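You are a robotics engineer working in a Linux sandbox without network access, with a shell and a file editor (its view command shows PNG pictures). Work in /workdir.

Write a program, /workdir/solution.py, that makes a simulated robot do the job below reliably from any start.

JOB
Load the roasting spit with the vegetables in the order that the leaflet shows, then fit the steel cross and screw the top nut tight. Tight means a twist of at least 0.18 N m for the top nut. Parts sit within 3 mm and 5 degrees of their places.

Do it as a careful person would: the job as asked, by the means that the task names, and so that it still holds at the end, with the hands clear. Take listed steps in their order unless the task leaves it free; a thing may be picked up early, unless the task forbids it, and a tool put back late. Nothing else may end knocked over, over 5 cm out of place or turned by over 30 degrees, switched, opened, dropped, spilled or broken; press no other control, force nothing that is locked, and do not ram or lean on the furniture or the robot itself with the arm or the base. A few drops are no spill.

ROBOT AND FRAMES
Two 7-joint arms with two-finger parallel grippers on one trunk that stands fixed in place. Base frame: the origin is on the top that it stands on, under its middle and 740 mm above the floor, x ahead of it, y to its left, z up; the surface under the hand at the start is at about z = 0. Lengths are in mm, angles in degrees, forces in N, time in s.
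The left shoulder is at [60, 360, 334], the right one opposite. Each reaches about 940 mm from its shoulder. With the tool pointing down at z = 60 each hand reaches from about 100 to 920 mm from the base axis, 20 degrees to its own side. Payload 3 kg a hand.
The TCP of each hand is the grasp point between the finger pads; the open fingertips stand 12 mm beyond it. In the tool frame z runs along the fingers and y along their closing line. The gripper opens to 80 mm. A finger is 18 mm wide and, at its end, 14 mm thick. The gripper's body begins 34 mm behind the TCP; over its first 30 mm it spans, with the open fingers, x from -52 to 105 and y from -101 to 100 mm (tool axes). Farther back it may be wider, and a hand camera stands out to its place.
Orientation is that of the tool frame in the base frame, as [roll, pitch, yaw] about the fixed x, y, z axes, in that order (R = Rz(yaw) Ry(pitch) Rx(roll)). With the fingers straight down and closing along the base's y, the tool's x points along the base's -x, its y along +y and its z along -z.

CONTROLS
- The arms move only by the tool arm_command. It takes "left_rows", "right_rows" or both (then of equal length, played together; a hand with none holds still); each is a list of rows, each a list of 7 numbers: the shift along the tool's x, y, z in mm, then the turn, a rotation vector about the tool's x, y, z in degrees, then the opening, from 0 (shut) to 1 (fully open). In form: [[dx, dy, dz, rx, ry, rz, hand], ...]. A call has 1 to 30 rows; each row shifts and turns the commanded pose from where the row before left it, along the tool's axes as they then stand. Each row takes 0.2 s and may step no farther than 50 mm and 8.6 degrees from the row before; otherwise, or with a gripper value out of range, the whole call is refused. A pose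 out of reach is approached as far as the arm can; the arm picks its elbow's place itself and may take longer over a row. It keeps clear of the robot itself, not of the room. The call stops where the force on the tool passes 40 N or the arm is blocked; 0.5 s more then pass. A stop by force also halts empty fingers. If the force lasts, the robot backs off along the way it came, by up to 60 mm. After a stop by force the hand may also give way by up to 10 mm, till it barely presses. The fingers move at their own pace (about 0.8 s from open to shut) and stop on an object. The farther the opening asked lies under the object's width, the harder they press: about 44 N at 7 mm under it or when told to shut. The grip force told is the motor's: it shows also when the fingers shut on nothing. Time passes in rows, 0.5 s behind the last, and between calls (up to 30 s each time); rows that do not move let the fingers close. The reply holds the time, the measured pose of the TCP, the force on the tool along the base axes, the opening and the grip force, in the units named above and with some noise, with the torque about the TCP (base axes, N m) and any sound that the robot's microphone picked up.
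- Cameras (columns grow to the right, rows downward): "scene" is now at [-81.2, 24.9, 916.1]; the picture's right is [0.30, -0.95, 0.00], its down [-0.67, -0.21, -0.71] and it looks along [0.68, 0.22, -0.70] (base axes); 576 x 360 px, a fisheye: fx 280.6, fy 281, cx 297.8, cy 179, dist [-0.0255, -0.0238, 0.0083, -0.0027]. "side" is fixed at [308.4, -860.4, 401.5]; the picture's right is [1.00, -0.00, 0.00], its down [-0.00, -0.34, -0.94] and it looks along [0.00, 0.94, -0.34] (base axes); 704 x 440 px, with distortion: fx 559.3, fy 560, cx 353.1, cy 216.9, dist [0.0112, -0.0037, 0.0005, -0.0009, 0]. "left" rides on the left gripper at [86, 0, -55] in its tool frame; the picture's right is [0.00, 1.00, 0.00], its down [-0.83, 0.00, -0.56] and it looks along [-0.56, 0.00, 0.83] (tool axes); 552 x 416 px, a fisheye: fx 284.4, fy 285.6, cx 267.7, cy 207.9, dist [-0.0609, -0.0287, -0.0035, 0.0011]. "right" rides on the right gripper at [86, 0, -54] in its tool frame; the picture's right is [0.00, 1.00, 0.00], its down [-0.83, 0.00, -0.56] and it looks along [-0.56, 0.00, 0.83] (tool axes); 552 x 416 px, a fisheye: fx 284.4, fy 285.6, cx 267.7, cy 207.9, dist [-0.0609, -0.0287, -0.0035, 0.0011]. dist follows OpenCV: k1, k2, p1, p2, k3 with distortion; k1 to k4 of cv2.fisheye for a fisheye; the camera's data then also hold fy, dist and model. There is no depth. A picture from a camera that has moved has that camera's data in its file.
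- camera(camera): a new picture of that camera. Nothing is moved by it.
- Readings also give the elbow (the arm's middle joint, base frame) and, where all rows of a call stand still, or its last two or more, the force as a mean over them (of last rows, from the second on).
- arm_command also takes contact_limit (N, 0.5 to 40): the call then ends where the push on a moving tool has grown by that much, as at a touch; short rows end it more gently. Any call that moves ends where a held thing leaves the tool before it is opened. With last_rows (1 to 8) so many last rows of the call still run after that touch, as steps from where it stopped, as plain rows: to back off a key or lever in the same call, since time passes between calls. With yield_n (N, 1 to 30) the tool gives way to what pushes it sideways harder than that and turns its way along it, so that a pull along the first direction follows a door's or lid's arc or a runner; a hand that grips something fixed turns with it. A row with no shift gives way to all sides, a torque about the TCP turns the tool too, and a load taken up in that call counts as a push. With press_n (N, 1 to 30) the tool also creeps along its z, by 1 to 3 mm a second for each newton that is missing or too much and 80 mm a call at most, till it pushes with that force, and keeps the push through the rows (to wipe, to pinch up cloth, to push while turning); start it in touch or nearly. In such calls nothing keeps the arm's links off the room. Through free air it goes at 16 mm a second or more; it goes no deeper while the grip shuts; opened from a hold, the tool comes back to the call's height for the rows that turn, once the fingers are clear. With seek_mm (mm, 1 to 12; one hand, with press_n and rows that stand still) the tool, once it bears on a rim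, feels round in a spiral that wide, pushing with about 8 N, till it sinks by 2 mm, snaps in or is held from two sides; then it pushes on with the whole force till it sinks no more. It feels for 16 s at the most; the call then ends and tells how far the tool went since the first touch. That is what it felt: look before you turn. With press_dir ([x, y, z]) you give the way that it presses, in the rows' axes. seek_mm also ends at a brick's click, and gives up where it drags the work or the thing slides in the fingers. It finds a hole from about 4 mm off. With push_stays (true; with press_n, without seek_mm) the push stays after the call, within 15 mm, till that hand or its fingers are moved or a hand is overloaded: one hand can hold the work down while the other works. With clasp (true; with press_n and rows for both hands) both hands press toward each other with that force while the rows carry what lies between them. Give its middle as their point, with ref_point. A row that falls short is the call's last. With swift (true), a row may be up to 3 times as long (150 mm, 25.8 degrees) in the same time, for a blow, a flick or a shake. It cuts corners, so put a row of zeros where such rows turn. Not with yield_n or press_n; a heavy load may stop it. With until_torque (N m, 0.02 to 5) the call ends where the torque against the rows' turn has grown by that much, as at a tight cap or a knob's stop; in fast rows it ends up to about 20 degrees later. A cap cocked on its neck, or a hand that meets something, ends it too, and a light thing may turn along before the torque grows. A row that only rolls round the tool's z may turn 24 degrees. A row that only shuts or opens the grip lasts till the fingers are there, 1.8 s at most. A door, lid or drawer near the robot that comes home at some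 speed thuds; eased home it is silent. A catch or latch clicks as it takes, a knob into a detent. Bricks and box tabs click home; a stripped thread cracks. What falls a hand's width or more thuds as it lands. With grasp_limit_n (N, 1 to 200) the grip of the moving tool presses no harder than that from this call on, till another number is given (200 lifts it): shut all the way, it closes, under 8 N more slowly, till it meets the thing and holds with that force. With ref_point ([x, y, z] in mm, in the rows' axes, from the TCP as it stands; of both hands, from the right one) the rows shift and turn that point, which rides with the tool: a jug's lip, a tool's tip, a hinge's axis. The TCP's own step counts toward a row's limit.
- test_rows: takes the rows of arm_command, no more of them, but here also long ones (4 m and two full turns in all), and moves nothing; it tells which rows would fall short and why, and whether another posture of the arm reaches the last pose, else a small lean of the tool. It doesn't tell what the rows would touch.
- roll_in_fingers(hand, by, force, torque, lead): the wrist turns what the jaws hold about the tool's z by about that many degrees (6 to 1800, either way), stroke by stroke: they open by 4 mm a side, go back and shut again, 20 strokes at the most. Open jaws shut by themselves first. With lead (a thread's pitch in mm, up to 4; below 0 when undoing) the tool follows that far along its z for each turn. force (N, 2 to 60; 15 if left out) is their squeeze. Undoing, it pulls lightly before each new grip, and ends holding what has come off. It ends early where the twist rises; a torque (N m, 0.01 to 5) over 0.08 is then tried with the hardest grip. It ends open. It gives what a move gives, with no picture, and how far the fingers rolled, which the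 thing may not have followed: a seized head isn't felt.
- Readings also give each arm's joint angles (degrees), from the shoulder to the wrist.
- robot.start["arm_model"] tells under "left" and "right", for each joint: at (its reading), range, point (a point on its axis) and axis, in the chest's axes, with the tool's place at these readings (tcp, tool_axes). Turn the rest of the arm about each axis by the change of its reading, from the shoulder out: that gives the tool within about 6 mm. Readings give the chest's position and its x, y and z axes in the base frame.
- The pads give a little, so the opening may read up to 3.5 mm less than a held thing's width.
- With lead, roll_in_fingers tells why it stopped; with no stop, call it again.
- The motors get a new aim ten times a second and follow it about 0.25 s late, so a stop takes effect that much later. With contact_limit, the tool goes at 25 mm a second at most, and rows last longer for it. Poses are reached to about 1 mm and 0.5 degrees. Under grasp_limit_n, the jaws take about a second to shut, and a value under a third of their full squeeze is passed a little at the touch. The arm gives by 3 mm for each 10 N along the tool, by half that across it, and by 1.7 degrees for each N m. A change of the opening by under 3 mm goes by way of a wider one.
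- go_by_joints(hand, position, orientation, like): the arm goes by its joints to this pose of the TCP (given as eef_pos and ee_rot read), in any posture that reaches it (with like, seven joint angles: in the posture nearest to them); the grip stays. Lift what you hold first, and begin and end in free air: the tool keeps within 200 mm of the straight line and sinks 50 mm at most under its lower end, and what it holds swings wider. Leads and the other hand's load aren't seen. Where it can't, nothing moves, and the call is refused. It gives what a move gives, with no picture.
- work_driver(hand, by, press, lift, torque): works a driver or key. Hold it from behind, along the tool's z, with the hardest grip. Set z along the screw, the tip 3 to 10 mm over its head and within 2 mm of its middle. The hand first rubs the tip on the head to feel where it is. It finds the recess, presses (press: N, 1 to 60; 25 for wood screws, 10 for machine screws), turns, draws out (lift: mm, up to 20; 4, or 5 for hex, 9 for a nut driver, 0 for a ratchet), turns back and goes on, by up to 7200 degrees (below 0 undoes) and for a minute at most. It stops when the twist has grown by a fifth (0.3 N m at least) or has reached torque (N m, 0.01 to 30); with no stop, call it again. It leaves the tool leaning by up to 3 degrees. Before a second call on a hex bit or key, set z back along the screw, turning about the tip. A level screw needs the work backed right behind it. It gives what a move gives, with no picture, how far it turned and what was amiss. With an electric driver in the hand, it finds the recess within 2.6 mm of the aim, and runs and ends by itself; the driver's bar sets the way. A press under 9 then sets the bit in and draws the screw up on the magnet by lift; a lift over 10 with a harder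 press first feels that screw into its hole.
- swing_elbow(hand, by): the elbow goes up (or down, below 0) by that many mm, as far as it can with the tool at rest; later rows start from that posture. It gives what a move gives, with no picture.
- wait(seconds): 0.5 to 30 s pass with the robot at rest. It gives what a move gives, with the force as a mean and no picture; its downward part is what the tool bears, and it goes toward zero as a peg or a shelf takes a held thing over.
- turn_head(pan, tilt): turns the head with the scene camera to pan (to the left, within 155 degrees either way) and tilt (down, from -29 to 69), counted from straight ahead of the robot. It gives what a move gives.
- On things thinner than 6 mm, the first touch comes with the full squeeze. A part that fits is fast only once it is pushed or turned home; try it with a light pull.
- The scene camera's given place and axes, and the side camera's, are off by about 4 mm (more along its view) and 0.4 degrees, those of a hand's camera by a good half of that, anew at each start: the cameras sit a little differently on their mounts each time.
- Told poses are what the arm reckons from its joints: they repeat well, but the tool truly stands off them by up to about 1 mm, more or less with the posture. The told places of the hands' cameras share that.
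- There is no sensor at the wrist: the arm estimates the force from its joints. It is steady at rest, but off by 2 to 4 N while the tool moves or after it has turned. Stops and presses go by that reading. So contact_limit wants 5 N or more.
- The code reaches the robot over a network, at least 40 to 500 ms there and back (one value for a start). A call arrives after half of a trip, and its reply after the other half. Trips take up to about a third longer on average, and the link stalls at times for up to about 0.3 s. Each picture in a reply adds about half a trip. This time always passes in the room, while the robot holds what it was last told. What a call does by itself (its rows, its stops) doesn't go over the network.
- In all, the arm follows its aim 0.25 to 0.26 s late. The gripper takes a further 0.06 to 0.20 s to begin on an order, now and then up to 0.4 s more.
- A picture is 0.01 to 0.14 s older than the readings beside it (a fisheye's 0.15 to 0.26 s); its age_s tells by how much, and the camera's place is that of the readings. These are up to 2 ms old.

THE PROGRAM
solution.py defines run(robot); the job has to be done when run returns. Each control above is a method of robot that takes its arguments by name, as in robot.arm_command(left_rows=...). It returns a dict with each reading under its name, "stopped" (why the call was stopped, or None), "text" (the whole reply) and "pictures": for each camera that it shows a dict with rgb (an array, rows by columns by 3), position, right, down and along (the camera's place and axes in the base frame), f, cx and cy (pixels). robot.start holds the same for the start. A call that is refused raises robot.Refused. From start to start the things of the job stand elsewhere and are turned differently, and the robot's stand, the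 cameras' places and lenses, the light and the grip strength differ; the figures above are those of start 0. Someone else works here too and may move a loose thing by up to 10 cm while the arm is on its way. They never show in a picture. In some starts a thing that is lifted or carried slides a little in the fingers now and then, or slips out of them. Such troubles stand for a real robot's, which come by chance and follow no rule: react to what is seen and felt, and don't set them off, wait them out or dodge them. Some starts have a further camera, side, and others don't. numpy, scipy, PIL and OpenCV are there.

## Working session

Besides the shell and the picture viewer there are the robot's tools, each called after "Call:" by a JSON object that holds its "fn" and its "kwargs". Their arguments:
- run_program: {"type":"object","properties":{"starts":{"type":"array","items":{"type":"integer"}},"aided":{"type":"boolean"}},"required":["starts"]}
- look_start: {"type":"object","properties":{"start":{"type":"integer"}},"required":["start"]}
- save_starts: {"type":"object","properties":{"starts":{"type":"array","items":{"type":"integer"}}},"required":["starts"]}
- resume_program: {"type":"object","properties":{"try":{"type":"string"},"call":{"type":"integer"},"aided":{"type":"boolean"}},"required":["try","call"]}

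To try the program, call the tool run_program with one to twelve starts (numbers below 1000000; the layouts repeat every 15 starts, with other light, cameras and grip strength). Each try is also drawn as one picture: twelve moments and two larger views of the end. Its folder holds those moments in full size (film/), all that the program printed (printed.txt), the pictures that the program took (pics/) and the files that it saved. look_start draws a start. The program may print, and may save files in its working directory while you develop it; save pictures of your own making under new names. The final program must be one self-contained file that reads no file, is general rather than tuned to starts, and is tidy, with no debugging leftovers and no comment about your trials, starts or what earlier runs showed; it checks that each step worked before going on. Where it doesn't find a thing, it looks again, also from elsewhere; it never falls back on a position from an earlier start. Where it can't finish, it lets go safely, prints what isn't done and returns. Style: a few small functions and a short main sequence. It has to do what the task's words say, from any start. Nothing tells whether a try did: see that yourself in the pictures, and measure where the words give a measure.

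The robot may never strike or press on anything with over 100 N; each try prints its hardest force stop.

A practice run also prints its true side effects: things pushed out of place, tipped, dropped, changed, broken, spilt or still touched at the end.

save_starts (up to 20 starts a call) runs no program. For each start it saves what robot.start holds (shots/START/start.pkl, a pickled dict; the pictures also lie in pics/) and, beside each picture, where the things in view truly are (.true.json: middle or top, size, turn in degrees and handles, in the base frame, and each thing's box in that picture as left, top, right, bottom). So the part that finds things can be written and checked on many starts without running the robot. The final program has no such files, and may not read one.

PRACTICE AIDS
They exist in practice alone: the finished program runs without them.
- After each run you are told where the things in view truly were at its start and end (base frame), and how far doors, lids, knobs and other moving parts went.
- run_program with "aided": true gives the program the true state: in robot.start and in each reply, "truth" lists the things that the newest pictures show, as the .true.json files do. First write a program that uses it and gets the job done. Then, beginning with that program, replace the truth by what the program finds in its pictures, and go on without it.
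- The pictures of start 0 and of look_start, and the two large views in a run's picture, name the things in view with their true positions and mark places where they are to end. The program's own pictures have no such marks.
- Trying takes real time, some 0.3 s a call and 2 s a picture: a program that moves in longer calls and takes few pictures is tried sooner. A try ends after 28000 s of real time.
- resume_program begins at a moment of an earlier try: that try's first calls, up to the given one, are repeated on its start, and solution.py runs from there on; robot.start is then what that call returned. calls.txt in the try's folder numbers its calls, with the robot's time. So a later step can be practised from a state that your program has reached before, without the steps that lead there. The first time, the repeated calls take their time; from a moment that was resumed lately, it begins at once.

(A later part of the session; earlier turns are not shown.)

```bash
cd /workdir && for d in runs/032_*; do echo "== $d"; awk '/^INJECT/{f=1} f' $d/log.txt | grep "^[A-QS-Z]\|^inspected\|passed 40\|40 N" | sed 's/  */ /g' | cut -c1-150; done
```

```text
== runs/032_start0
INJECT 4 rack [ 464.2 -365.6 132.3 92.3 -13.8 0. ]
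PRINT skewer: it slipped out (injected)
inspected [ 464. -315.3 3. 2. 0. 90. ] False 4
DRAG right [ 464. -315.3 3. 2. 0. 90. ] [ 470. -345.1 18. 2. 0. 0. ] [ 3.5 -99.9 0. 0. 0. 0. ]
 #225 390s/773 arm_ r {'press_n': 8} [473.4, -375.1, 19.8] [-180.0, -0.2, -178.3] F [0.3, 1.1, 0.7] Mz 0.14 w 0.0 0.1 q [-8, 22, 4, 150, -11, 8, 4] st
 #226 392s/775 arm_ r [473.6, -374.0, 77.7] [180.0, -0.2, -178.2] F [0.8, -0.4, -2.1] Mz 0.1 w 0.0 0.1 q [-12, 11, 9, 153, -6, 17, 1] stops so far: 1,
PRINT skewer: it had to be dragged clear first
 #227 394s/777 arm_ r [473.7, -374.6, 225.1] [180.0, -0.1, -178.2] F [0.2, -0.8, -1.3] Mz 0.2 w 0.0 0.0 q [-12, -14, 11, 151, 4, 43, -7] stops so far:
 #229 396s/780 arm_ r [560.4, -309.2, 225.1] [-179.8, 0.1, 142.5] F [1.8, 0.6, -1.2] Mz 0.31 w 0.0 0.0 q [-12, 1, 18, 135, -1, 44, 44] stops so far: 1
 #230 397s/782 go_b r {'hand': 'right', 'position': [560.4, -309.2, 225.1], 'orientation': [-179.8, 0.1, 142.5], 'like': [5.900000000000006, np.float6
 #231 399s/784 arm_ r [560.0, -310.0, 145.0] [-179.8, 0.1, 142.6] F [2.8, 1.5, -1.2] Mz 0.25 w 0.0 0.0 q [-11, 11, 16, 137, -6, 33, 48] stops so far: 
 #234 402s/791 arm_ r [560.4, -308.9, 225.3] [-179.9, 0.1, 142.6] F [3.7, 2.6, -1.9] Mz 0.12 w 0.0 0.0 q [-12, 1, 17, 135, -1, 44, 44] stops so far: 1
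 #235 403s/792 go_b r {'hand': 'right', 'position': [560.4, -308.9, 225.3], 'orientation': [-179.9, 0.1, 142.6], 'like': [5.800000000000011, np.float6
 #236 405s/794 arm_ r [437.5, -410.3, 225.1] [180.0, 15.2, 172.5] F [1.6, 1.4, -0.9] Mz -0.1 w 0.0 0.0 q [-10, -25, 3, 167, 2, 22, -2] stops so far: 1
 #237 406s/796 arm_ r [437.0, -410.9, 145.1] [-179.9, 15.1, 172.4] F [1.2, 1.8, 1.0] Mz 0.18 w 0.0 0.1 q [-10, -8, 3, 169, 2, 4, -2] stops so far: 1, 
 #240 408s/800 arm_ r [437.4, -410.9, 225.4] [-179.9, 15.1, 172.4] F [1.4, 1.4, -1.5] Mz 0.02 w 0.0 0.0 q [-10, -25, 2, 167, 2, 23, -2] stops so far: 
 #241 412s/803 arm_ r [464.0, -445.6, 224.6] [-179.9, 15.0, -97.6] F [-1.1, -2.2, -0.4] Mz 0.11 w 0.0 0.0 q [19, -15, -36, 150, 8, 45, -104] stops so 
 #242 414s/805 go_b r {'hand': 'right', 'position': [464.0, -445.6, 224.6], 'orientation': [-179.9, 15.0, -97.6], 'like': [-17.0, np.float64(-12.23438
 #243 415s/807 arm_ r [463.5, -446.2, 144.9] [-180.0, 15.3, -97.6] F [0.3, -3.6, 0.4] Mz 0.04 w 0.0 0.2 q [-8, -1, -6, 151, 27, 34, -121] stops so far
 #246 417s/811 arm_ r [463.3, -445.6, 225.1] [-179.9, 15.2, -97.6] F [0.1, -2.1, -0.1] Mz 0.12 w 0.0 0.1 q [-10, -12, -7, 150, 19, 46, -112] stops so 
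 #247 419s/814 arm_ r [594.2, -353.5, 224.7] [179.8, 0.1, -67.5] F [-2.3, -5.0, -0.9] Mz -0.05 w 0.0 0.1 q [-2, 6, 2, 128, 0, 46, -112] stops so far: 
 #248 420s/816 arm_ r [593.4, -353.3, 144.5] [179.9, 0.1, -67.6] F [-0.1, -3.3, -1.4] Mz 0.09 w 0.0 0.1 q [-2, 14, 2, 131, -1, 35, -111] stops so far:
inspected [ 468.4 -367. 3. 2.5 0. 90. ] False 4
DRAG right [ 468.4 -367. 3. 2.5 0. 90. ] [ 473.9 -429.7 18. 137.5 0. 0. ] [ 1.3 -30. 0. 0. 0. 0. ]
 #251 436s/868 arm_ r [594.1, -353.5, 224.5] [180.0, 0.1, -67.6] F [0.3, -4.0, -0.9] Mz 0.09 w 0.0 0.1 q [-2, 6, 3, 128, 0, 46, -111] stops so far: 1,
 #252 438s/870 arm_ r [473.9, -429.4, 223.9] [-180.0, -0.1, -42.5] F [0.5, -4.7, -0.7] Mz 0.07 w 0.0 0.1 q [-6, -12, -3, 150, -1, 42, -146] stops so f
 #253 440s/872 arm_ r [473.8, -429.9, 77.7] [-180.0, -0.1, -42.5] F [-0.4, -4.6, 0.7] Mz 0.06 w 0.0 0.1 q [-6, 11, -3, 152, 2, 17, -148] stops so far:
 #254 445s/878 arm_ r {'contact_limit': 9} [474.0, -430.0, 17.7] [-180.0, -0.1, -42.5] F [-1.8, 0.5, -1.8] Mz 0.08 w 0.0 0.0 q [-8, 23, -1, 150, 2, 8,
 #255 446s/879 arm_ r {'press_n': 8, 'press_dir': [-0.0003490658433100968, 2.448941657101633e-17, 0.9999999390765167]} [474.0, -429.7, 12.2] [-180.0, 
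 #256 447s/880 arm_ r {'press_n': 8} [474.3, -431.8, 12.2] [-180.0, -0.1, -42.6] F [-3.1, -1.0, -0.3] Mz -0.02 w 0.0 0.1 q [-8, 24, -1, 149, 2, 7, -14
 #257 449s/882 arm_ r [474.5, -431.1, 72.1] [-180.0, -0.1, -42.5] F [-0.2, 0.3, -2.1] Mz -0.06 w 0.0 0.2 q [-8, 12, -1, 152, 1, 16, -148] stops so far
PRINT skewer: it had to be dragged clear first
 #258 450s/884 arm_ r [474.5, -431.4, 225.1] [-180.0, -0.1, -42.5] F [-2.4, -0.6, -2.9] Mz -0.18 w 0.0 0.1 q [-8, -12, -2, 150, -1, 42, -147] stops so
 #260 456s/891 arm_ r [557.4, -286.8, 224.8] [-179.9, 0.0, 145.0] F [3.4, 4.0, -3.2] Mz 0.15 w 0.0 0.0 q [-8, 1, 16, 135, 0, 44, 44] stops so far: 2, 
 #261 458s/893 go_b r {'hand': 'right', 'position': [557.4, -286.8, 224.8], 'orientation': [-179.9, 0.0, 145.0], 'like': [8.300000000000011, np.float6
 #262 459s/894 arm_ r [557.4, -287.0, 145.0] [-179.9, 0.0, 145.1] F [2.3, 7.0, -2.0] Mz -0.02 w 0.0 0.0 q [-7, 11, 15, 137, -5, 33, 47] stops so far: 
 #265 462s/903 arm_ r [557.5, -287.0, 225.2] [180.0, 0.1, 145.1] F [2.6, 7.3, -3.3] Mz -0.11 w 0.0 0.1 q [-7, 1, 16, 135, 0, 44, 44] stops so far: 2, 
 #266 464s/905 go_b r {'hand': 'right', 'position': [557.5, -287.0, 225.2], 'orientation': [180.0, 0.1, 145.1], 'like': [8.400000000000006, np.float64
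 #267 466s/908 arm_ r [438.8, -393.9, 225.2] [179.9, 15.1, 174.9] F [2.1, 4.9, -1.2] Mz -0.1 w 0.0 0.0 q [-6, -25, 1, 167, 1, 23, -1] stops so far: 2,
 #268 467s/910 arm_ r [439.0, -394.0, 144.2] [179.9, 15.0, 174.8] F [4.4, 5.7, -2.1] Mz 0.05 w 0.0 0.0 q [-6, -8, 1, 169, 1, 4, -1] stops so far: 2, t
 #271 469s/914 arm_ r [439.1, -394.0, 225.3] [-180.0, 15.0, 174.8] F [3.6, 5.8, -1.6] Mz -0.23 w 0.0 0.1 q [-6, -25, 1, 167, 1, 23, -1] stops so far: 
 #272 472s/918 arm_ r [467.2, -427.6, 225.1] [-179.7, 14.9, -95.0] F [-0.3, 2.6, 0.2] Mz -0.01 w 0.0 0.0 q [24, -16, -38, 150, 7, 44, -104] stops so f
 #273 474s/920 go_b r {'hand': 'right', 'position': [467.2, -427.6, 225.1], 'orientation': [-179.7, 14.9, -95.0], 'like': [-14.5, np.float64(-12.45056
 #274 476s/922 arm_ r [466.9, -427.7, 145.3] [-179.8, 15.1, -95.1] F [0.4, 3.0, 0.0] Mz 0.08 w 0.0 0.1 q [-7, -1, -5, 152, 27, 34, -121] stops so far:
 #277 478s/926 arm_ r [467.3, -427.1, 225.3] [-179.8, 15.1, -95.1] F [-0.5, 2.1, -2.0] Mz 0.11 w 0.0 0.1 q [-8, -12, -5, 150, 19, 46, -112] stops so f
 #278 480s/928 arm_ r [592.8, -329.4, 224.8] [179.8, -0.1, -65.2] F [0.4, 0.3, -2.7] Mz -0.1 w 0.0 0.0 q [0, 6, 4, 128, -1, 46, -111] stops so far: 2,
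 #279 481s/930 arm_ r [593.0, -329.9, 144.3] [179.9, -0.1, -65.3] F [0.3, 0.8, -1.9] Mz 0.05 w 0.0 0.1 q [0, 14, 4, 131, -2, 35, -110] stops so far: 2
inspected [ 467.6 -349. 3. 2.5 0. 90. ] False 4
DRAG right [ 467.6 -349. 3. 2.5 0. 90. ] [ 469. -288.9 18. 2.5 0. 0. ] [ 1.3 -30. 0. 0. 0. 0. ]
 #282 496s/985 arm_ r [592.9, -330.3, 225.3] [179.9, -0.1, -65.4] F [-1.1, -0.5, -2.0] Mz -0.03 w 0.0 0.1 q [-1, 6, 4, 129, -1, 46, -111] stops so far
 #283 500s/989 arm_ r [468.4, -289.7, 224.7] [-179.9, 0.2, -177.3] F [1.8, 3.9, -2.2] Mz 0.05 w 0.0 0.0 q [-1, -14, 11, 151, 4, 42, 4] stops so far: 2
 #284 502s/991 arm_ r [468.6, -288.7, 77.7] [-179.9, 0.2, -177.3] F [1.2, 5.7, -1.8] Mz 0.28 w 0.0 0.0 q [-1, 11, 10, 153, -7, 16, 12] stops so far: 2
 #285 507s/996 arm_ r {'contact_limit': 9} [469.2, -289.1, 18.2] [-179.9, 0.2, -177.3] F [0.8, -2.6, 0.4] Mz -0.12 w 0.0 0.1 q [3, 22, 4, 150, -12, 7,
 #286 508s/998 arm_ r {'press_n': 8, 'press_dir': [0.0006981316440875794, 0.00034906575824487365, 0.9999996953826058]} [471.1, -289.0, 18.2] [180.0, 0
 #287 510s/1002 arm_ r {'press_n': 8} [471.9, -318.2, 18.0] [180.0, 0.4, -177.2] F [1.1, 2.3, 7.7] Mz -0.27 w 0.0 0.1 q [-1, 22, 4, 150, -12, 7, 12] s
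 #288 511s/1004 arm_ r [470.3, -319.8, 74.7] [-179.9, 0.2, -177.3] F [0.0, -0.5, 0.3] Mz -0.17 w 0.0 0.2 q [-6, 11, 10, 153, -7, 16, 8] stops so far: 
PRINT skewer: it had to be dragged clear first
 #289 513s/1006 arm_ r [470.5, -318.8, 225.2] [-179.9, 0.2, -177.3] F [0.6, -1.7, -0.2] Mz -0.37 w 0.0 0.1 q [-6, -14, 12, 152, 4, 42, 0] stops so far
 #291 515s/1008 arm_ r [544.9, -242.5, 224.8] [180.0, -25.0, 177.6] F [0.2, -1.3, -1.9] Mz -0.06 w 0.0 0.0 q [-3, 13, 16, 116, 3, 76, 14] stops so far
 #292 516s/1009 go_b r {'hand': 'right', 'position': [544.9, -242.5, 224.8], 'orientation': [180.0, -25.0, 177.6], 'like': [12.199999999999989, np.flo
 #293 518s/1011 arm_ r [545.5, -242.4, 144.8] [179.9, -25.0, 177.6] F [-0.8, -2.2, 0.7] Mz -0.25 w 0.0 0.1 q [11, 20, 1, 118, 6, 66, 10] stops so far:
 #296 520s/1015 arm_ r [545.3, -242.8, 224.5] [179.9, -24.9, 177.6] F [-0.7, 0.1, 0.1] Mz -0.16 w 0.0 0.0 q [10, 13, 1, 116, 6, 76, 11] stops so far: 
 #297 522s/1017 arm_ r [437.6, -377.5, 224.9] [-179.9, 14.8, 177.6] F [0.9, -1.1, 0.9] Mz -0.05 w 0.0 0.0 q [2, -26, -6, 168, -6, 23, 4] stops so far:
 #298 523s/1019 arm_ r [438.3, -377.6, 144.9] [-180.0, 15.0, 177.1] F [0.9, -0.7, -1.2] Mz -0.2 w 0.0 0.0 q [1, -8, -6, 169, -6, 4, 4] stops so far: 2
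 #301 525s/1023 arm_ r [437.9, -377.6, 225.3] [-180.0, 15.0, 177.1] F [0.2, -1.0, -0.3] Mz -0.24 w 0.0 0.0 q [1, -26, -5, 168, -5, 23, 4] stops so far
 #302 529s/1027 arm_ r [467.8, -409.8, 225.0] [-179.9, 15.0, -92.6] F [-1.7, -4.8, 0.0] Mz -0.29 w 0.0 0.1 q [36, -19, -49, 151, 1, 44, -99] stops so 
 #303 531s/1030 go_b r {'hand': 'right', 'position': [467.8, -409.8, 225.0], 'orientation': [-179.9, 15.0, -92.6], 'like': [-12.599999999999994, np.fl
 #304 532s/1032 arm_ r [467.7, -409.5, 145.2] [179.8, 14.9, -92.6] F [-0.7, -4.2, 2.1] Mz -0.36 w 0.0 0.1 q [-4, -1, -6, 152, 27, 34, -120] stops so f
 #307 534s/1035 arm_ r [467.3, -409.9, 225.4] [179.9, 14.8, -92.7] F [-1.9, -6.0, -1.5] Mz -0.4 w 0.0 0.1 q [-6, -13, -6, 150, 18, 47, -112] stops so 
 #308 536s/1037 arm_ r [588.9, -306.3, 225.0] [-179.9, 0.0, -62.7] F [-1.7, -5.7, 0.3] Mz -0.24 w 0.0 0.0 q [3, 5, 3, 129, 0, 46, -111] stops so far: 
 #309 537s/1039 arm_ r [589.3, -307.1, 144.9] [180.0, 0.1, -62.6] F [-2.2, -6.8, 0.9] Mz -0.27 w 0.0 0.1 q [2, 14, 3, 131, -1, 35, -111] stops so far:
inspected [ 468.5 -371. 3. 2.5 0. 90. ] False 4
DRAG right [ 468.5 -371. 3. 2.5 0. 90. ] [ 475.1 -430.8 18. 2.5 0. 0. ] [ 1.3 -30. 0. 0. 0. 0. ]
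 #312 555s/1107 arm_ r [589.4, -306.9, 225.5] [-180.0, 0.0, -62.7] F [-1.1, -4.1, -1.7] Mz -0.39 w 0.0 0.2 q [2, 5, 4, 129, 0, 46, -111] stops so far:
 #313 559s/1112 arm_ r [475.3, -430.7, 224.6] [179.9, 0.2, -177.7] F [0.7, -1.1, -0.3] Mz -0.01 w 0.0 0.0 q [-9, -12, -1, 150, 0, 42, -12] stops so fa
 #314 561s/1114 arm_ r [474.4, -430.4, 77.6] [179.9, 0.1, -177.6] F [-0.6, -1.7, 0.5] Mz -0.11 w 0.0 0.0 q [-9, 11, -1, 152, 1, 17, -13] stops so far:
 #315 566s/1120 arm_ r {'contact_limit': 9} [474.9, -430.4, 18.2] [179.9, 0.2, -177.6] F [3.0, -1.0, -0.4] Mz -0.08 w 0.0 0.0 q [-9, 23, 0, 149, 2, 8,
 #316 567s/1121 arm_ r {'press_n': 8, 'press_dir': [0.0006981316440875794, -0.0003490657582448737, 0.9999996953826056]} [476.2, -430.3, 18.1] [180.0, 
 #317 569s/1124 arm_ r {'press_n': 8} [477.0, -460.5, 18.2] [179.9, 0.3, -177.6] F [-1.9, 3.7, 8.8] Mz 0.09 w 0.0 0.0 q [-13, 23, 0, 148, 1, 8, -17] s
 #318 570s/1126 arm_ r [476.1, -460.6, 74.9] [179.9, 0.2, -177.6] F [0.6, -0.2, 0.2] Mz -0.12 w 0.0 0.1 q [-13, 12, 0, 151, 1, 17, -17] stops so far: 
PRINT skewer: it had to be dragged clear first
 #319 572s/1128 arm_ r [476.6, -460.5, 225.2] [179.9, 0.2, -177.6] F [1.5, 0.9, -1.3] Mz -0.01 w 0.0 0.2 q [-13, -11, -1, 149, 0, 42, -16] stops so fa
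 #321 575s/1131 arm_ r [558.9, -292.5, 224.5] [-179.9, 0.0, 144.3] F [4.2, 1.2, 0.0] Mz -0.2 w 0.0 0.1 q [-5, 1, 12, 135, 0, 44, 44] stops so far: 2, 
 #322 576s/1132 go_b r {'hand': 'right', 'position': [558.9, -292.5, 224.5], 'orientation': [-179.9, 0.0, 144.3], 'like': [7.699999999999989, np.float
 #323 577s/1133 arm_ r [558.7, -292.2, 144.7] [-179.9, 0.0, 144.3] F [3.1, 2.4, 0.9] Mz -0.06 w 0.0 0.1 q [-4, 11, 12, 137, -4, 33, 46] stops so far: 
 #326 580s/1139 arm_ r [559.0, -292.1, 224.9] [180.0, 0.1, 144.3] F [1.1, 2.1, -0.7] Mz -0.12 w 0.0 0.0 q [-4, 1, 12, 135, 0, 44, 44] stops so far: 2,
 #327 581s/1140 go_b r {'hand': 'right', 'position': [559.0, -292.1, 224.9], 'orientation': [180.0, 0.1, 144.3], 'like': [7.699999999999989, np.float6
 #328 583s/1142 arm_ r [439.5, -397.6, 224.7] [-179.9, 15.2, 174.2] F [1.3, 1.5, -0.2] Mz -0.2 w 0.0 0.1 q [-5, -25, -1, 167, -2, 22, 1] stops so far:
 #329 584s/1144 arm_ r [439.2, -397.5, 144.7] [-179.9, 15.1, 174.1] F [1.1, -0.4, 0.0] Mz -0.09 w 0.0 0.1 q [-5, -8, -1, 169, -2, 4, 2] stops so far: 
 #332 586s/1148 arm_ r [439.3, -397.6, 224.9] [-179.9, 15.1, 174.1] F [1.3, 1.5, 1.2] Mz -0.12 w 0.0 0.1 q [-5, -25, -1, 167, -2, 22, 1] stops so far:
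 #333 590s/1151 arm_ r [467.0, -431.2, 225.1] [-179.8, 15.2, -95.6] F [-0.8, -2.4, 1.8] Mz -0.15 w 0.0 0.1 q [27, -16, -42, 150, 6, 44, -103] stops so
 #334 592s/1153 go_b r {'hand': 'right', 'position': [467.0, -431.2, 225.1], 'orientation': [-179.8, 15.2, -95.6], 'like': [-15.300000000000011, np.fl
 #335 593s/1155 arm_ r [466.9, -431.5, 144.9] [-179.8, 15.0, -95.6] F [-1.8, -3.4, 0.5] Mz -0.25 w 0.0 0.0 q [-8, -1, -5, 152, 27, 34, -120] stops so 
 #338 595s/1159 arm_ r [467.0, -431.4, 224.7] [-179.8, 15.0, -95.6] F [-0.7, -2.8, 0.6] Mz -0.2 w 0.0 0.1 q [-9, -12, -5, 150, 19, 46, -112] stops so 
 #339 597s/1161 arm_ r [593.5, -334.6, 225.3] [-180.0, 0.1, -65.8] F [-1.2, -2.7, 0.1] Mz -0.04 w 0.0 0.1 q [-1, 6, 4, 128, 0, 46, -111] stops so far:
 #340 598s/1162 arm_ r [593.7, -335.0, 144.7] [-179.9, 0.2, -65.9] F [-2.4, -5.4, 1.0] Mz -0.19 w 0.0 0.0 q [-1, 14, 4, 131, -1, 35, -111] stops so fa
inspected [ 470.2 -397. 3. 3. 0. 90. ] False 4
PICK skewer right [ 470.2 -397. 3. 3. 0. 90. ] [ 473.4 -454.1 13.7 93.3 26. 0. ] [ 49.4 0. -29.1 0. 64. 0. ]
 #343 613s/1192 arm_ r [593.9, -335.1, 225.5] [-179.9, 0.2, -65.5] F [-1.0, -4.4, -0.4] Mz -0.24 w 15.1 0.0 q [-2, 6, 4, 128, 0, 46, -112] stops so fa
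 #344 615s/1194 arm_ r [475.0, -480.4, 225.6] [-179.8, 25.9, -86.7] F [0.3, -3.1, -0.5] Mz -0.05 w 15.1 0.0 q [-16, -4, -9, 140, 26, 60, -134] stops s
 #345 617s/1197 arm_ r [475.1, -480.0, 67.6] [-179.9, 25.8, -86.6] F [-1.7, -3.4, 1.9] Mz -0.18 w 15.1 0.1 q [-16, 18, -6, 140, 40, 41, -149] stops so
 #347 631s/1228 arm_ r [473.2, -475.6, 49.2] [-179.9, 25.8, -87.4] F [-0.1, -3.0, 1.9] Mz -0.17 w 15.1 0.0 q [-16, 20, -4, 140, 43, 39, -151] stops so
 #348 634s/1232 arm_ r {'contact_limit': 9} [473.1, -458.9, 15.0] [-179.9, 25.7, -87.5] F [0.4, -0.2, 2.7] Mz -0.03 w 15.1 0.1 q [-16, 26, -1, 139, 48
 #349 635s/1233 arm_ r [473.0, -458.1, 15.1] [-180.0, 26.1, -87.6] F [-2.3, 0.1, 3.5] Mz -0.01 w 4.6 44.2 q [-16, 26, -1, 139, 48, 35, -154] stops so 
 #350 638s/1236 arm_ r [472.4, -458.4, 170.6] [180.0, 26.0, -87.6] F [0.4, 1.1, -2.3] Mz -0.04 w 4.6 44.0 q [-15, 1, -6, 144, 31, 51, -136] stops so f
 #351 639s/1239 arm_ r [472.4, -458.1, 328.0] [180.0, 26.0, -87.6] F [-1.7, -0.7, -0.3] Mz 0.0 w 4.6 43.7 q [-16, -15, -7, 135, 23, 72, -124] stops so
 #353 642s/1244 arm_ r [508.8, -259.3, 327.5] [-179.8, -18.7, -43.7] F [-1.8, -1.9, -3.5] Mz 0.21 w 4.6 44.1 q [-3, -20, 20, 143, -13, 47, -113] stops
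 #354 643s/1246 go_b r {'hand': 'right', 'position': [508.8, -259.3, 327.5], 'orientation': [-179.8, -18.7, -43.7], 'like': [16.400000000000006, np.fl
 #355 646s/1252 arm_ r [449.6, -49.4, 328.5] [-179.1, -63.8, -0.6] F [-0.8, -3.2, -6.5] Mz 0.26 w 4.6 44.2 q [1, -23, 42, 148, -92, 26, -53] stops so 
< truncated lines 112-594 >
...spected [450.2 222. 3. -40. 0. 90. ] True 4
inspected [378.9 55.7 3. -17.5 0. 90. ] True 4
inspected [375.3 44.3 3. -17.5 0. 90. ] True 4
PRINT FAILED no skewer is to be found within reach
PRINT Stopped: no skewer is to be found within reach. Not fitted: skewer
== runs/032_start9
INJECT 0 rack [356. -24.6 125.9 -18.4 -3.6 13.5]
PRINT sleeve: it slipped out (injected)
inspected [298.5 -64.9 9. -5. 0. 90. ] False 4
DRAG right [298.5 -64.9 9. -5. 0. 90. ] [298.5 -64.9 30. -35. 0. 0. ] [ -5.2 -59.8 0. 0. 0. 0. ]
PRINT sleeve: it had to be dragged clear first
inspected [ 294.1 -120.8 9. -5. 0. 90. ] False 4
PICK sleeve left [ 294.1 -120.8 9. -5. 0. 90. ] [ 288.8 -178.5 13.9 -95.3 -30. -0. ] [-48.1 0. -32.8 -0. -60. -0. ]
SET DOWN [ 243.7 -187. 14.9 0. -30.1 0. ]
inspected [ 181.4 -188.2 9. 91. 0. 90. ] False 4
PICK sleeve left [ 181.4 -188.2 9. 91. 0. 90. ] [ 203.5 -185.7 13.7 -173.6 26. 0. ] [ 18. 0. -13.8 0. 64. 0. ]
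SHOWN [ 17.7 0. -15.2 0. 64.1 0. ] [-1. 0. 0. 0. 0.8 0. ] 0.7755203722703099
INSERT sleeve left [272.2 171.2 147. -66. -64.8 0. ] [ 16.9 0. -14.9 0. 64.8 0. ]
PICK skewer right [403.1 -86.8 80.9 85.8 -2.4 -0.8] [402.4 -84.2 140.9 25.8 -0.5 -2.5] [ 0. 0. -60. 0. 0. 0.]
INJECT 1 pan [333.2 81.7 132.3 114.6 -6.6 12.2]
PRINT skewer: it slipped out (injected)
inspected [396. 102.5 3. -3. 0. 90. ] False 4
PICK skewer left [396. 102.5 3. -3. 0. 90. ] [394.9 81.6 12.4 -93.2 -10. -0. ] [-19.7 0. -8.5 -0. -80. -0. ]
 #271 566s/1035 arm_ l {'contact_limit': 9} [393.4, 81.0, 13.7] [180.0, -10.0, 87.0] F [0.5, -1.2, -1.0] Mz 0.03 w 15.1 0.0 q [34, 25, 5, 142, -29, 22
 #272 568s/1037 arm_ l [393.5, 81.0, 13.8] [180.0, -10.0, 87.0] F [0.0, -1.7, -0.6] Mz 0.04 w 5.0 23.3 q [34, 25, 5, 142, -29, 22, -27] stops so far: 
 #273 570s/1040 arm_ l [393.1, 80.9, 293.4] [180.0, -10.0, 87.0] F [0.6, -0.8, -0.4] Mz -0.1 w 5.0 21.9 q [29, -14, 13, 138, -5, 61, -48] stops so far
 #274 571s/1042 go_b l {'hand': 'left', 'position': [393.1, 80.9, 293.4], 'orientation': [180.0, -10.0, 87.0], 'like': [42.30000000000001, np.float64(
SET DOWN [ 248. -187. 13.8 -180. -10. -0. ]
 #276 577s/1055 arm_ l [344.1, -53.8, 293.9] [-179.9, -9.9, 43.4] F [0.0, -0.2, -2.3] Mz 0.04 w 5.0 22.8 q [48, -4, 10, 129, -11, 58, -72] stops so fa
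 #277 579s/1058 arm_ l [248.0, -187.1, 293.6] [180.0, -10.2, -0.1] F [-0.2, -0.6, -1.7] Mz -0.07 w 5.0 23.4 q [55, 6, 19, 118, -15, 54, -98] stops so 
 #278 581s/1060 go_b l {'hand': 'left', 'position': [248.0, -187.1, 293.6], 'orientation': [180.0, -10.2, -0.1], 'like': [73.9, np.float64(5.970940983
 #279 583s/1064 arm_ l [247.8, -187.1, 73.6] [180.0, -10.2, 0.0] F [-0.4, -1.7, -1.7] Mz 0.0 w 5.0 23.2 q [72, 29, 0, 122, -21, 28, -90] stops so far:
 #280 588s/1071 arm_ l {'contact_limit': 9} [249.6, -187.3, 13.6] [180.0, -10.2, 0.0] F [0.0, 1.3, 0.9] Mz 0.02 w 5.0 22.5 q [74, 37, -3, 119, -22, 22
 #281 589s/1072 arm_ l [249.6, -187.3, 13.5] [180.0, -10.2, 0.0] F [0.6, 1.3, 0.5] Mz 0.01 w 23.0 0.1 q [74, 37, -3, 119, -22, 22, -88] stops so far: 
 #282 591s/1073 arm_ l [239.0, -187.0, 72.9] [180.0, -10.2, 0.0] F [0.7, 1.5, -0.5] Mz -0.12 w 23.0 0.0 q [73, 28, 0, 123, -21, 28, -89] stops so far:
 #283 592s/1075 arm_ l [238.8, -187.5, 225.3] [180.0, -10.2, 0.0] F [0.3, 1.0, -1.0] Mz -0.13 w 23.0 0.1 q [69, 11, 5, 122, -15, 45, -96] stops so far
 #285 597s/1081 arm_ l [391.3, -99.8, 335.7] [-180.0, -20.1, 135.0] F [1.2, 1.4, 0.6] Mz -0.15 w 23.0 0.0 q [64, 16, -13, 94, 6, 90, 5] stops so far: 
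 #286 599s/1082 go_b l {'hand': 'left', 'position': [391.3, -99.8, 335.7], 'orientation': [-180.0, -20.1, 135.0], 'like': [51.60000000000002, np.float
 #289 608s/1099 arm_ l [402.5, -218.6, 225.5] [-179.9, -0.2, 80.6] F [2.1, 2.2, 0.8] Mz 0.09 w 23.0 0.2 q [51, 28, 10, 96, -6, 57, -36] stops so far: 
 #290 610s/1100 arm_ l [402.4, -217.9, 144.9] [-179.9, -0.2, 80.7] F [0.7, 1.3, 1.5] Mz 0.09 w 23.0 0.1 q [51, 34, 10, 98, -8, 48, -35] stops so far: 
 #293 611s/1104 arm_ l [402.1, -218.4, 225.2] [-179.9, -0.2, 80.7] F [0.9, -0.1, 0.0] Mz -0.02 w 23.0 0.0 q [50, 28, 11, 96, -6, 57, -36] stops so far
 #294 613s/1106 arm_ l [254.5, -158.0, 225.8] [179.8, 15.1, 110.5] F [2.7, 1.2, 2.3] Mz -0.09 w 23.0 0.1 q [56, 4, 14, 136, -2, 25, 2] stops so far: 1
 #295 614s/1107 go_b l {'hand': 'left', 'position': [254.5, -158.0, 225.8], 'orientation': [179.8, 15.1, 110.5], 'like': [69.30000000000001, np.float6
 #296 616s/1109 arm_ l [254.6, -158.2, 145.6] [179.8, 15.0, 110.4] F [2.0, -0.4, 3.0] Mz 0.05 w 23.0 0.1 q [68, 14, 1, 137, -2, 14, 1] stops so far: 1
 #299 618s/1114 arm_ l [254.5, -158.0, 225.8] [179.8, 15.0, 110.5] F [1.6, 0.7, 1.6] Mz -0.29 w 23.0 0.0 q [67, 4, 3, 136, -1, 25, 0] stops so far: 1,
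 #300 622s/1119 arm_ l [234.0, -323.8, 225.5] [-179.8, 0.0, -9.3] F [0.6, 1.2, 0.4] Mz -0.03 w 23.0 0.0 q [63, 35, 16, 86, -10, 61, -108] stops so far
 #301 623s/1120 go_b l {'hand': 'left', 'position': [234.0, -323.8, 225.5], 'orientation': [-179.8, 0.0, -9.3], 'like': [79.10000000000002, np.float64
 #302 626s/1122 arm_ l [234.0, -323.6, 145.4] [-179.8, 0.0, -9.2] F [0.6, 0.9, 0.1] Mz -0.13 w 23.0 0.0 q [54, 43, 28, 88, -23, 55, -101] stops so far
 #305 628s/1128 arm_ l [233.4, -324.0, 225.3] [-179.9, 0.0, -9.2] F [0.1, 1.3, 0.0] Mz 0.09 w 23.0 0.1 q [52, 38, 30, 86, -20, 63, -102] stops so far:
 #306 629s/1130 go_b l {'hand': 'left', 'position': [233.4, -324.0, 225.3], 'orientation': [-179.9, 0.0, -9.2], 'like': [82.60000000000002, np.float64
 #307 634s/1135 arm_ l [236.7, -174.5, 225.5] [179.8, 14.9, 155.6] F [1.2, 0.5, 3.2] Mz -0.21 w 23.0 0.1 q [91, 7, -18, 130, -16, 35, 62] stops so far
 #308 636s/1137 go_b l {'hand': 'left', 'position': [236.7, -174.5, 225.5], 'orientation': [179.8, 14.9, 155.6], 'like': [73.30000000000001, np.float6
 #309 637s/1138 arm_ l [236.7, -173.8, 145.1] [179.8, 14.8, 155.6] F [1.7, -0.1, 4.0] Mz -0.12 w 23.0 0.1 q [76, 16, -4, 131, -24, 25, 69] stops so fa
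inspected [ 269.9 -185.4 3. -90.5 0. 90. ] False 4
PICK skewer left [ 269.9 -185.4 3. -90.5 0. 90. ] [ 267.4 -185.1 13.9 -188.7 -30. -0. ] [ 0. 0. -5. -0. -60. -0.]
 #312 651s/1165 arm_ l [237.1, -174.0, 225.7] [179.8, 14.9, 155.6] F [2.2, 0.9, 2.7] Mz -0.29 w 14.8 0.2 q [75, 7, -2, 130, -19, 35, 64] stops so far:
 #313 657s/1171 arm_ l [236.9, -180.1, 224.9] [-179.9, -30.0, -9.0] F [0.5, 1.6, -0.1] Mz 0.09 w 14.8 0.0 q [65, 9, 12, 128, -47, 42, -77] stops so fa
 #314 658s/1172 go_b l {'hand': 'left', 'position': [236.9, -180.1, 224.9], 'orientation': [-179.9, -30.0, -9.0], 'like': [77.10000000000002, np.float
 #315 660s/1175 arm_ l [236.8, -179.4, 65.3] [-179.9, -29.9, -8.9] F [0.3, 0.0, -0.3] Mz 0.22 w 14.8 0.1 q [81, 29, -6, 124, -61, 28, -58] stops so fa
 #317 673s/1200 arm_ l [246.8, -187.2, 48.9] [-180.0, -29.8, 3.7] F [0.3, 0.0, -0.3] Mz -0.1 w 14.8 0.0 q [80, 33, -5, 119, -53, 34, -54] stops so far
 #318 676s/1203 arm_ l {'contact_limit': 9} [266.7, -186.1, 14.7] [-180.0, -30.1, 4.1] F [0.3, -0.6, 1.8] Mz 0.19 w 14.4 0.0 q [79, 38, -7, 116, -55, 
 #319 678s/1205 arm_ l [267.5, -185.7, 15.0] [-180.0, -30.1, 4.0] F [0.6, 1.0, 2.9] Mz 0.16 w 5.0 23.3 q [79, 38, -7, 116, -55, 31, -52] stops so far:
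 #320 680s/1208 arm_ l [267.5, -185.4, 281.3] [-180.0, -30.1, 4.1] F [1.6, 0.6, -1.7] Mz 0.03 w 5.0 23.2 q [74, 8, 2, 119, -38, 54, -76] stops so far:
SET DOWN [ 188. -187. 15. 0. -30.1 0. ]
 #322 691s/1230 arm_ l [187.8, -186.7, 282.0] [-179.7, -30.0, 179.8] F [3.3, 2.7, 1.9] Mz 0.1 w 5.0 23.0 q [78, 12, -10, 112, 31, 72, 54] stops so far
 #323 694s/1234 arm_ l [188.0, -187.0, 74.8] [-179.7, -30.0, 179.8] F [1.8, 2.7, 3.1] Mz 0.25 w 5.0 22.8 q [78, 32, -9, 114, 42, 54, 39] stops so far:
 #324 698s/1241 arm_ l {'contact_limit': 9} [188.0, -186.5, 15.3] [-179.7, -30.0, 179.8] F [0.1, -0.8, -0.7] Mz -0.26 w 5.0 23.2 q [77, 40, -6, 112, 4
 #325 700s/1243 arm_ l [188.0, -186.6, 15.4] [-179.7, -30.0, 179.8] F [0.1, -1.5, 0.5] Mz -0.3 w 22.7 0.1 q [77, 40, -6, 112, 45, 49, 35] stops so far
 #326 701s/1245 arm_ l [218.4, -186.8, 66.5] [-179.7, -30.0, 179.8] F [-0.1, 0.2, -1.1] Mz -0.28 w 23.0 0.1 q [75, 34, -8, 111, 41, 55, 38] stops so f
 #327 703s/1247 arm_ l [218.6, -186.8, 225.1] [-179.7, -30.0, 179.8] F [-0.4, -0.6, -1.7] Mz -0.4 w 23.0 0.1 q [77, 18, -12, 111, 33, 68, 48] stops so
 #329 705s/1249 arm_ l [388.2, -97.4, 334.6] [-180.0, -20.1, 133.9] F [-0.4, -2.7, -2.8] Mz -0.3 w 23.0 0.1 q [69, 16, -18, 95, 6, 90, 4] stops so far
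 #330 706s/1251 go_b l {'hand': 'left', 'position': [388.2, -97.4, 334.6], 'orientation': [-180.0, -20.1, 133.9], 'like': [51.400000000000006, np.floa
 #333 717s/1267 arm_ l [215.7, -180.7, 224.9] [-179.9, 15.0, 12.9] F [-1.3, -0.6, -2.4] Mz -0.08 w 23.0 0.1 q [54, 12, 16, 121, 15, 51, -106] stops so
 #334 718s/1269 go_b l {'hand': 'left', 'position': [215.7, -180.7, 224.9], 'orientation': [-179.9, 15.0, 12.9], 'like': [70.80000000000001, np.float6
 #335 719s/1271 arm_ l [215.8, -179.9, 144.8] [-179.9, 15.0, 13.0] F [-2.7, -2.6, -1.4] Mz -0.07 w 23.0 0.1 q [67, 19, 4, 123, 20, 42, -112] stops so 
 #338 721s/1274 arm_ l [215.5, -180.4, 225.3] [-179.9, 15.0, 13.0] F [-1.8, -1.1, -3.2] Mz -0.12 w 23.0 0.0 q [66, 11, 5, 121, 18, 51, -108] stops so 
 #339 724s/1277 arm_ l [178.6, -156.5, 225.3] [180.0, 14.9, 103.0] F [0.1, -3.3, -1.5] Mz -0.31 w 23.0 0.0 q [72, 1, 5, 140, 0, 24, 0] stops so far: 1
 #340 726s/1279 arm_ l [178.4, -156.7, 144.5] [-179.9, 14.9, 102.9] F [-0.9, -2.0, -1.2] Mz -0.07 w 23.0 0.1 q [76, 12, 1, 142, 0, 12, 0] stops so far
 #343 728s/1283 arm_ l [178.7, -156.8, 225.2] [180.0, 14.9, 102.9] F [-1.5, -2.9, -0.7] Mz -0.2 w 23.0 0.0 q [75, 1, 2, 140, 0, 24, 0] stops so far: 1
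 #344 732s/1287 arm_ l [286.1, -308.2, 225.1] [179.8, -25.1, -167.3] F [-0.1, -1.2, -0.6] Mz -0.17 w 23.0 0.1 q [67, 37, -2, 81, 28, 70, 66] stops so 
 #345 733s/1288 arm_ l [285.8, -308.4, 145.0] [-179.9, -24.9, -167.1] F [0.7, -0.7, 0.1] Mz -0.34 w 23.0 0.1 q [67, 43, -1, 83, 29, 62, 63] stops so f
 #348 735s/1292 arm_ l [285.4, -308.0, 225.3] [-180.0, -24.9, -167.1] F [-0.4, 0.1, -0.2] Mz -0.39 w 23.0 0.1 q [66, 37, -1, 81, 27, 69, 67] stops so 
 #349 740s/1298 arm_ l [202.3, -161.0, 224.7] [179.9, 15.3, 57.7] F [-2.1, -2.6, -1.4] Mz -0.02 w 23.0 0.0 q [61, 4, 12, 134, 20, 33, -65] stops so fa
 #350 741s/1300 arm_ l [202.2, -160.6, 144.8] [179.8, 14.9, 57.7] F [-2.3, -1.5, -1.1] Mz 0.14 w 23.0 0.0 q [65, 14, 10, 136, 23, 23, -69] stops so fa
inspected [ 185.7 -185.4 3. 89. 0. 90. ] False 4
PICK skewer left [ 185.7 -185.4 3. 89. 0. 90. ] [ 207.6 -182.1 13.7 -171.4 26. 0. ] [ 18. 0. -13.8 0. 64. 0. ]
 #353 756s/1324 arm_ l [201.9, -161.2, 224.8] [179.8, 14.9, 57.8] F [-2.1, -1.9, -2.5] Mz -0.18 w 14.8 0.0 q [64, 4, 9, 134, 19, 34, -64] stops so far
 #354 758s/1326 arm_ l [234.0, -177.8, 225.0] [-180.0, 26.0, 8.4] F [-3.6, -1.6, -2.6] Mz -0.2 w 14.8 0.0 q [55, 15, 11, 116, 26, 60, -121] stops so f
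 #355 760s/1328 arm_ l [234.0, -178.3, 68.0] [-180.0, 26.0, 8.5] F [-2.9, -2.5, -1.0] Mz -0.31 w 14.8 0.0 q [56, 32, 11, 117, 29, 43, -129] stops so f
 #357 773s/1353 arm_ l [224.9, -186.8, 49.9] [179.9, 26.0, -4.2] F [-1.5, -1.3, -0.7] Mz -0.13 w 14.8 0.0 q [58, 36, 10, 112, 23, 47, -135] stops so f
 #358 777s/1356 arm_ l {'contact_limit': 9} [207.9, -185.9, 14.8] [180.0, 25.9, -4.1] F [1.3, 1.5, 2.9] Mz -0.01 w 15.1 0.8 q [59, 40, 12, 112, 24, 43
 #359 778s/1359 arm_ l [207.7, -186.4, 14.8] [179.9, 25.8, -4.1] F [0.3, 0.3, 4.1] Mz -0.05 w 5.0 23.1 q [59, 40, 12, 112, 24, 43, -135] stops so far:
 #360 780s/1362 arm_ l [207.9, -186.1, 294.9] [180.0, 25.9, -4.1] F [-0.4, -0.4, -2.2] Mz 0.03 w 5.0 23.4 q [55, 12, 13, 109, 22, 72, -124] stops so f
 #361 782s/1364 go_b l {'hand': 'left', 'position': [207.9, -186.1, 294.9], 'orientation': [180.0, 25.9, -4.1], 'like': [68.60000000000002, np.float64
 #363 784s/1368 arm_ l [352.0, -83.5, 295.2] [-179.9, -19.0, -1.8] F [-0.7, -1.5, -3.0] Mz 0.11 w 5.0 22.9 q [61, -4, -1, 132, -24, 44, -106] stops so
 #364 786s/1372 arm_ l [450.4, 49.7, 295.2] [-179.9, -64.2, -0.3] F [0.0, -2.1, -4.6] Mz 0.33 w 5.0 23.3 q [49, -13, -2, 149, -103, 43, -48] stops so 
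 #365 789s/1375 arm_ r [490.2, -261.8, 561.7] [-179.7, 25.0, -135.0] F [2.2, 1.6, 1.1] Mz 0.06 w 23.4 0.1 q [26, -34, -14, 124, 5, 68, -33] stops so f
 #366 790s/1377 go_b r {'hand': 'right', 'position': [490.2, -261.8, 561.7], 'orientation': [-179.7, 25.0, -135.0], 'like': [12.699999999999989, np.fl
 #367 792s/1380 arm_ r [450.1, -170.9, 394.2] [180.0, 29.9, -90.1] F [0.1, 1.3, -1.7] Mz 0.07 w 23.4 0.1 q [33, -28, -15, 142, 25, 58, -83] stops so f
 #368 793s/1381 go_b r {'hand': 'right', 'position': [450.1, -170.9, 394.2], 'orientation': [180.0, 29.9, -90.1], 'like': [17.80000000000001, np.float
 #370 796s/1386 arm_ r [490.8, -261.5, 562.1] [179.9, 24.8, -135.2] F [0.2, 2.4, -0.8] Mz -0.1 w 23.4 0.1 q [6, -32, 1, 123, 16, 70, -41] stops so far
 #371 798s/1390 arm_ r [509.8, -360.5, 729.5] [180.0, 20.0, -180.0] F [2.2, 1.8, -0.8] Mz -0.06 w 23.4 0.1 q [-8, -18, 5, 84, 2, 94, -2] stops so far:
SHOWN [ 14.8 0. -20.2 0. 64.2 0. ] [-1. 0. 1. 0. -0.5 0. ] 0.6008284715449106
INSERT skewer left [312.5 231. 108.3 39. -63.7 0. ] [ 13.6 0. -19.4 0. 63.7 0. ]
 #373 805s/1401 arm_ l [312.5, 230.8, 293.5] [179.9, -63.5, -141.0] F [2.6, 2.1, 0.6] Mz -0.29 w 5.0 23.5 q [25, -14, -24, 147, 33, 98, 32] stops so f
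 #374 806s/1402 arm_ l [312.6, 230.7, 293.4] [179.8, -63.5, -140.9] F [2.3, 2.5, 0.8] Mz -0.28 w 5.0 22.5 q [25, -14, -24, 147, 33, 98, 32] stops so f
 #375 808s/1405 arm_ l [312.0, 231.2, 157.3] [179.8, -63.5, -140.9] F [1.9, 2.2, 1.0] Mz -0.24 w 5.0 22.7 q [26, 7, -23, 149, 38, 84, 15] stops so far
 #377 812s/1415 arm_ l {'contact_limit': 9} [312.6, 230.4, 109.3] [179.9, -63.8, -141.0] F [-1.2, -0.3, 5.2] Mz -0.1 w 5.0 22.2 q [25, 16, -21, 147, 4
 #378 814s/1417 arm_ l [312.6, 230.4, 109.3] [179.8, -63.6, -140.9] F [-0.7, -0.3, 1.4] Mz -0.11 w 23.0 0.0 q [25, 16, -21, 147, 42, 81, 9] stops so f
 #379 815s/1418 arm_ l [354.0, 264.5, 134.5] [179.8, -63.6, -140.9] F [-0.9, 0.0, 0.5] Mz 0.17 w 23.0 0.0 q [22, 16, -23, 140, 37, 87, 10] stops so fa
 #380 817s/1420 arm_ l [353.9, 265.4, 291.9] [-179.8, -63.6, -141.0] F [-1.0, -0.5, -0.4] Mz 0.12 w 23.0 0.0 q [20, -6, -24, 139, 31, 102, 27] stops s
 #382 819s/1422 arm_ l [347.7, 259.4, 224.4] [-179.9, -20.0, -141.1] F [0.1, -1.6, 1.5] Mz 0.32 w 23.0 0.0 q [22, -27, -10, 162, 13, 58, 44] stops so 
 #385 822s/1428 arm_ l [356.4, 203.2, 224.0] [-180.0, -20.2, 158.9] F [-2.2, -1.8, -1.0] Mz -0.05 w 23.0 0.0 q [33, -16, -6, 151, 0, 65, 6] stops so f
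PRINT Done: the spit is loaded and its nut is tight.
 #387 825s/1432 arm_ l [436.6, 267.9, 477.3] [-179.9, -0.1, 169.6] F [-1.2, -3.4, -0.7] Mz 0.31 w 23.0 0.1 q [26, -31, -10, 128, -5, 84, 8] stops so f
 #388 827s/1435 arm_ l [509.6, 361.3, 729.5] [-180.0, 19.8, 179.9] F [-1.2, -2.8, 1.0] Mz 0.2 w 23.0 0.1 q [22, -19, -16, 83, -7, 95, 5] stops so far:
 #389 828s/1436 go_b l {'hand': 'left', 'position': [509.6, 361.3, 729.5], 'orientation': [-180.0, 19.8, 179.9], 'like': [6.900000000000006, np.float6
```

```bash
cd /workdir && for i in 4 6; do grep -A16 "^DRAG" runs/032_start$i/log.txt | sed 's/  */ /g' | grep -v go_b | cut -c1-330; done
```

```text
DRAG right [ 469.6 -188.8 3. -3.5 0. 90. ] [ 472.7 -219. 18. -3.5 0. 0. ] [ -6.1 -99.8 0. 0. 0. 0. ]
 #211 359s/684 arm_ r [453.0, -248.5, 225.2] [-180.0, 15.1, -116.0] F [-0.9, -1.9, -0.1] Mz 0.2 w 0.0 14.9 q [19, -18, -5, 158, 19, 31, -66]
 #212 362s/687 arm_ r [472.8, -218.9, 224.6] [-179.8, 0.1, 176.4] F [1.0, -0.9, -0.6] Mz -0.02 w 0.0 14.1 q [3, -10, 16, 147, 4, 43, 20]
 #214 365s/690 arm_ r [472.6, -219.0, 77.5] [-179.8, 0.1, 176.5] F [-0.3, -0.7, 0.4] Mz 0.0 w 0.0 14.1 q [18, 13, 1, 149, -1, 18, 24]
 #215 370s/695 arm_ r {'contact_limit': 9} [473.2, -219.6, 18.0] [-179.9, 0.0, 176.5] F [-1.2, -1.3, 1.2] Mz 0.19 w 0.0 15.1 q [18, 24, 0, 147, -2, 10, 24]
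 #216 371s/696 arm_ r {'press_n': 8, 'press_dir': [3.3881317890172014e-21, 0.0003490658433100996, 0.9999999390765169]} [474.0, -219.7, 18.3] [-179.9, 0.1, 176.5] F [-1.2, -2.2, 6.8] Mz 0.16 w 0.0 14.4 q [18, 24, 1, 146, -2, 10, 24]
 #217 374s/702 arm_ r {'press_n': 8} [471.4, -287.3, 18.1] [180.0, 0.0, 176.4] F [0.4, -1.0, 1.4] Mz -0.01 w 0.0 0.1 q [9, 22, 1, 150, -3, 8, 16] stops so far: 1, the hardest at 40 N stopped in row 16 (right hand): the force on the tool passed its limit at 40 N (the readings are from after the stop); the commanded pose is now th
 #218 376s/703 arm_ r [471.6, -287.2, 77.9] [180.0, 0.0, 176.4] F [-0.5, 0.2, -0.9] Mz -0.1 w 0.0 0.0 q [8, 11, 2, 152, -2, 17, 15] stops so far: 1, the hardest at 40 N
PRINT skewer: it had to be dragged clear first
 #219 378s/705 arm_ r [470.7, -287.0, 224.9] [180.0, 0.1, 176.4] F [1.0, 0.1, 0.0] Mz -0.13 w 0.0 0.0 q [7, -13, 3, 151, 1, 42, 13] stops so far: 1, the hardest at 40 N
 #220 test_rows right every row is in reach
 #221 380s/708 arm_ r [519.9, -159.7, 225.5] [-179.9, 0.1, 160.1] F [1.1, -0.5, -0.2] Mz -0.08 w 0.0 0.0 q [12, 1, 12, 135, 0, 44, 44] stops so far: 1, the hardest at 40 N
 #222 381s/709 arm_ r [519.8, -159.6, 145.1] [-179.9, 0.1, 160.2] F [-0.6, 1.2, -0.6] Mz 0.12 w 0.0 0.1 q [12, 10, 11, 137, -4, 33, 46] stops so far: 1, the hardest at 40 N
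 #223 camera {'camera': 'right'}
 #224 test_rows right every row is in reach
 #225 383s/714 arm_ r [519.8, -160.5, 224.8] [-179.9, 0.1, 160.1] F [1.5, 0.7, -0.7] Mz -0.2 w 0.0 0.2 q [12, 1, 12, 135, 0, 44, 44] stops so far: 1, the hardest at 40 N
--
DRAG right [ 468.8 -240.8 3. -4. 0. 90. ] [ 468.6 -301. 18. -4. 0. 0. ] [ -2.1 -29.9 0. 0. 0. 0. ]
 #245 425s/774 arm_ r [531.5, -211.1, 224.5] [-180.0, -12.6, 99.8] F [0.4, -2.0, 1.1] Mz -0.19 w 0.0 0.1 q [9, 0, 5, 137, 18, 44, 82] stops so far: 1, the hardest at 40 N
 #246 427s/776 arm_ r [430.1, -120.6, 224.5] [179.8, 0.2, 100.0] F [1.3, -2.2, -1.9] Mz -0.25 w 0.0 0.1 q [16, -9, 17, 146, 4, 42, 110] stops so far: 1, the hardest at 40 N
 #248 431s/781 arm_ r [430.1, -120.9, 224.5] [-180.0, 0.2, 176.0] F [-0.5, 0.3, -1.5] Mz -0.02 w 0.0 0.0 q [34, -9, -2, 147, -1, 42, 37] stops so far: 1, the hardest at 40 N
 #249 433s/783 arm_ r [468.0, -301.6, 224.9] [-180.0, 0.3, 175.9] F [-1.3, 0.1, -0.4] Mz 0.0 w 0.0 0.1 q [22, -14, -14, 152, -5, 42, 16] stops so far: 1, the hardest at 40 N
 #251 436s/786 arm_ r [468.4, -301.5, 78.0] [-180.0, 0.3, 175.9] F [0.0, 2.4, -1.2] Mz 0.08 w 0.0 0.2 q [9, 10, -1, 154, 0, 16, 12] stops so far: 1, the hardest at 40 N
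 #252 442s/791 arm_ r {'contact_limit': 9} [469.2, -301.3, 18.3] [-180.0, 0.3, 175.9] F [-1.2, -3.1, 5.8] Mz -0.02 w 0.0 0.2 q [9, 22, 0, 151, 1, 7, 12] stops so far: 1, the hardest at 40 N
 #253 443s/793 arm_ r {'press_n': 8, 'press_dir': [0.0010471973597998385, 2.448941657101633e-17, 0.9999994516886946]} [469.2, -301.3, 18.2] [179.9, 0.3, 175.9] F [-1.0, -2.8, 7.7] Mz 0.01 w 0.0 0.1 q [8, 22, 0, 151, 1, 7, 12] stops so far: 1, the hardest at 40 N
 #254 445s/797 arm_ r {'press_n': 8} [467.9, -330.8, 18.0] [179.9, 0.3, 175.9] F [0.1, -0.2, 7.4] Mz -0.17 w 0.6 0.9 q [4, 22, 0, 152, 0, 6, 8] stops so far: 1, the hardest at 40 N
 #255 446s/798 arm_ r [466.4, -331.5, 75.3] [-180.0, 0.3, 175.9] F [-0.1, -0.9, -0.4] Mz -0.3 w 0.0 0.0 q [4, 10, 0, 154, 0, 15, 8] stops so far: 1, the hardest at 40 N
PRINT skewer: it had to be dragged clear first
 #256 448s/801 arm_ r [466.1, -331.7, 224.1] [-180.0, 0.3, 175.9] F [-0.3, -1.3, 0.2] Mz -0.2 w 0.0 0.0 q [4, -15, 0, 153, 0, 42, 8] stops so far: 1, the hardest at 40 N
 #257 test_rows right every row is in reach
 #258 450s/804 arm_ r [516.9, -140.3, 224.3] [-179.8, 0.0, 162.3] F [1.5, -3.0, 0.6] Mz -0.12 w 0.0 0.0 q [13, 2, 13, 134, -1, 45, 44] stops so far: 1, the hardest at 40 N
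```

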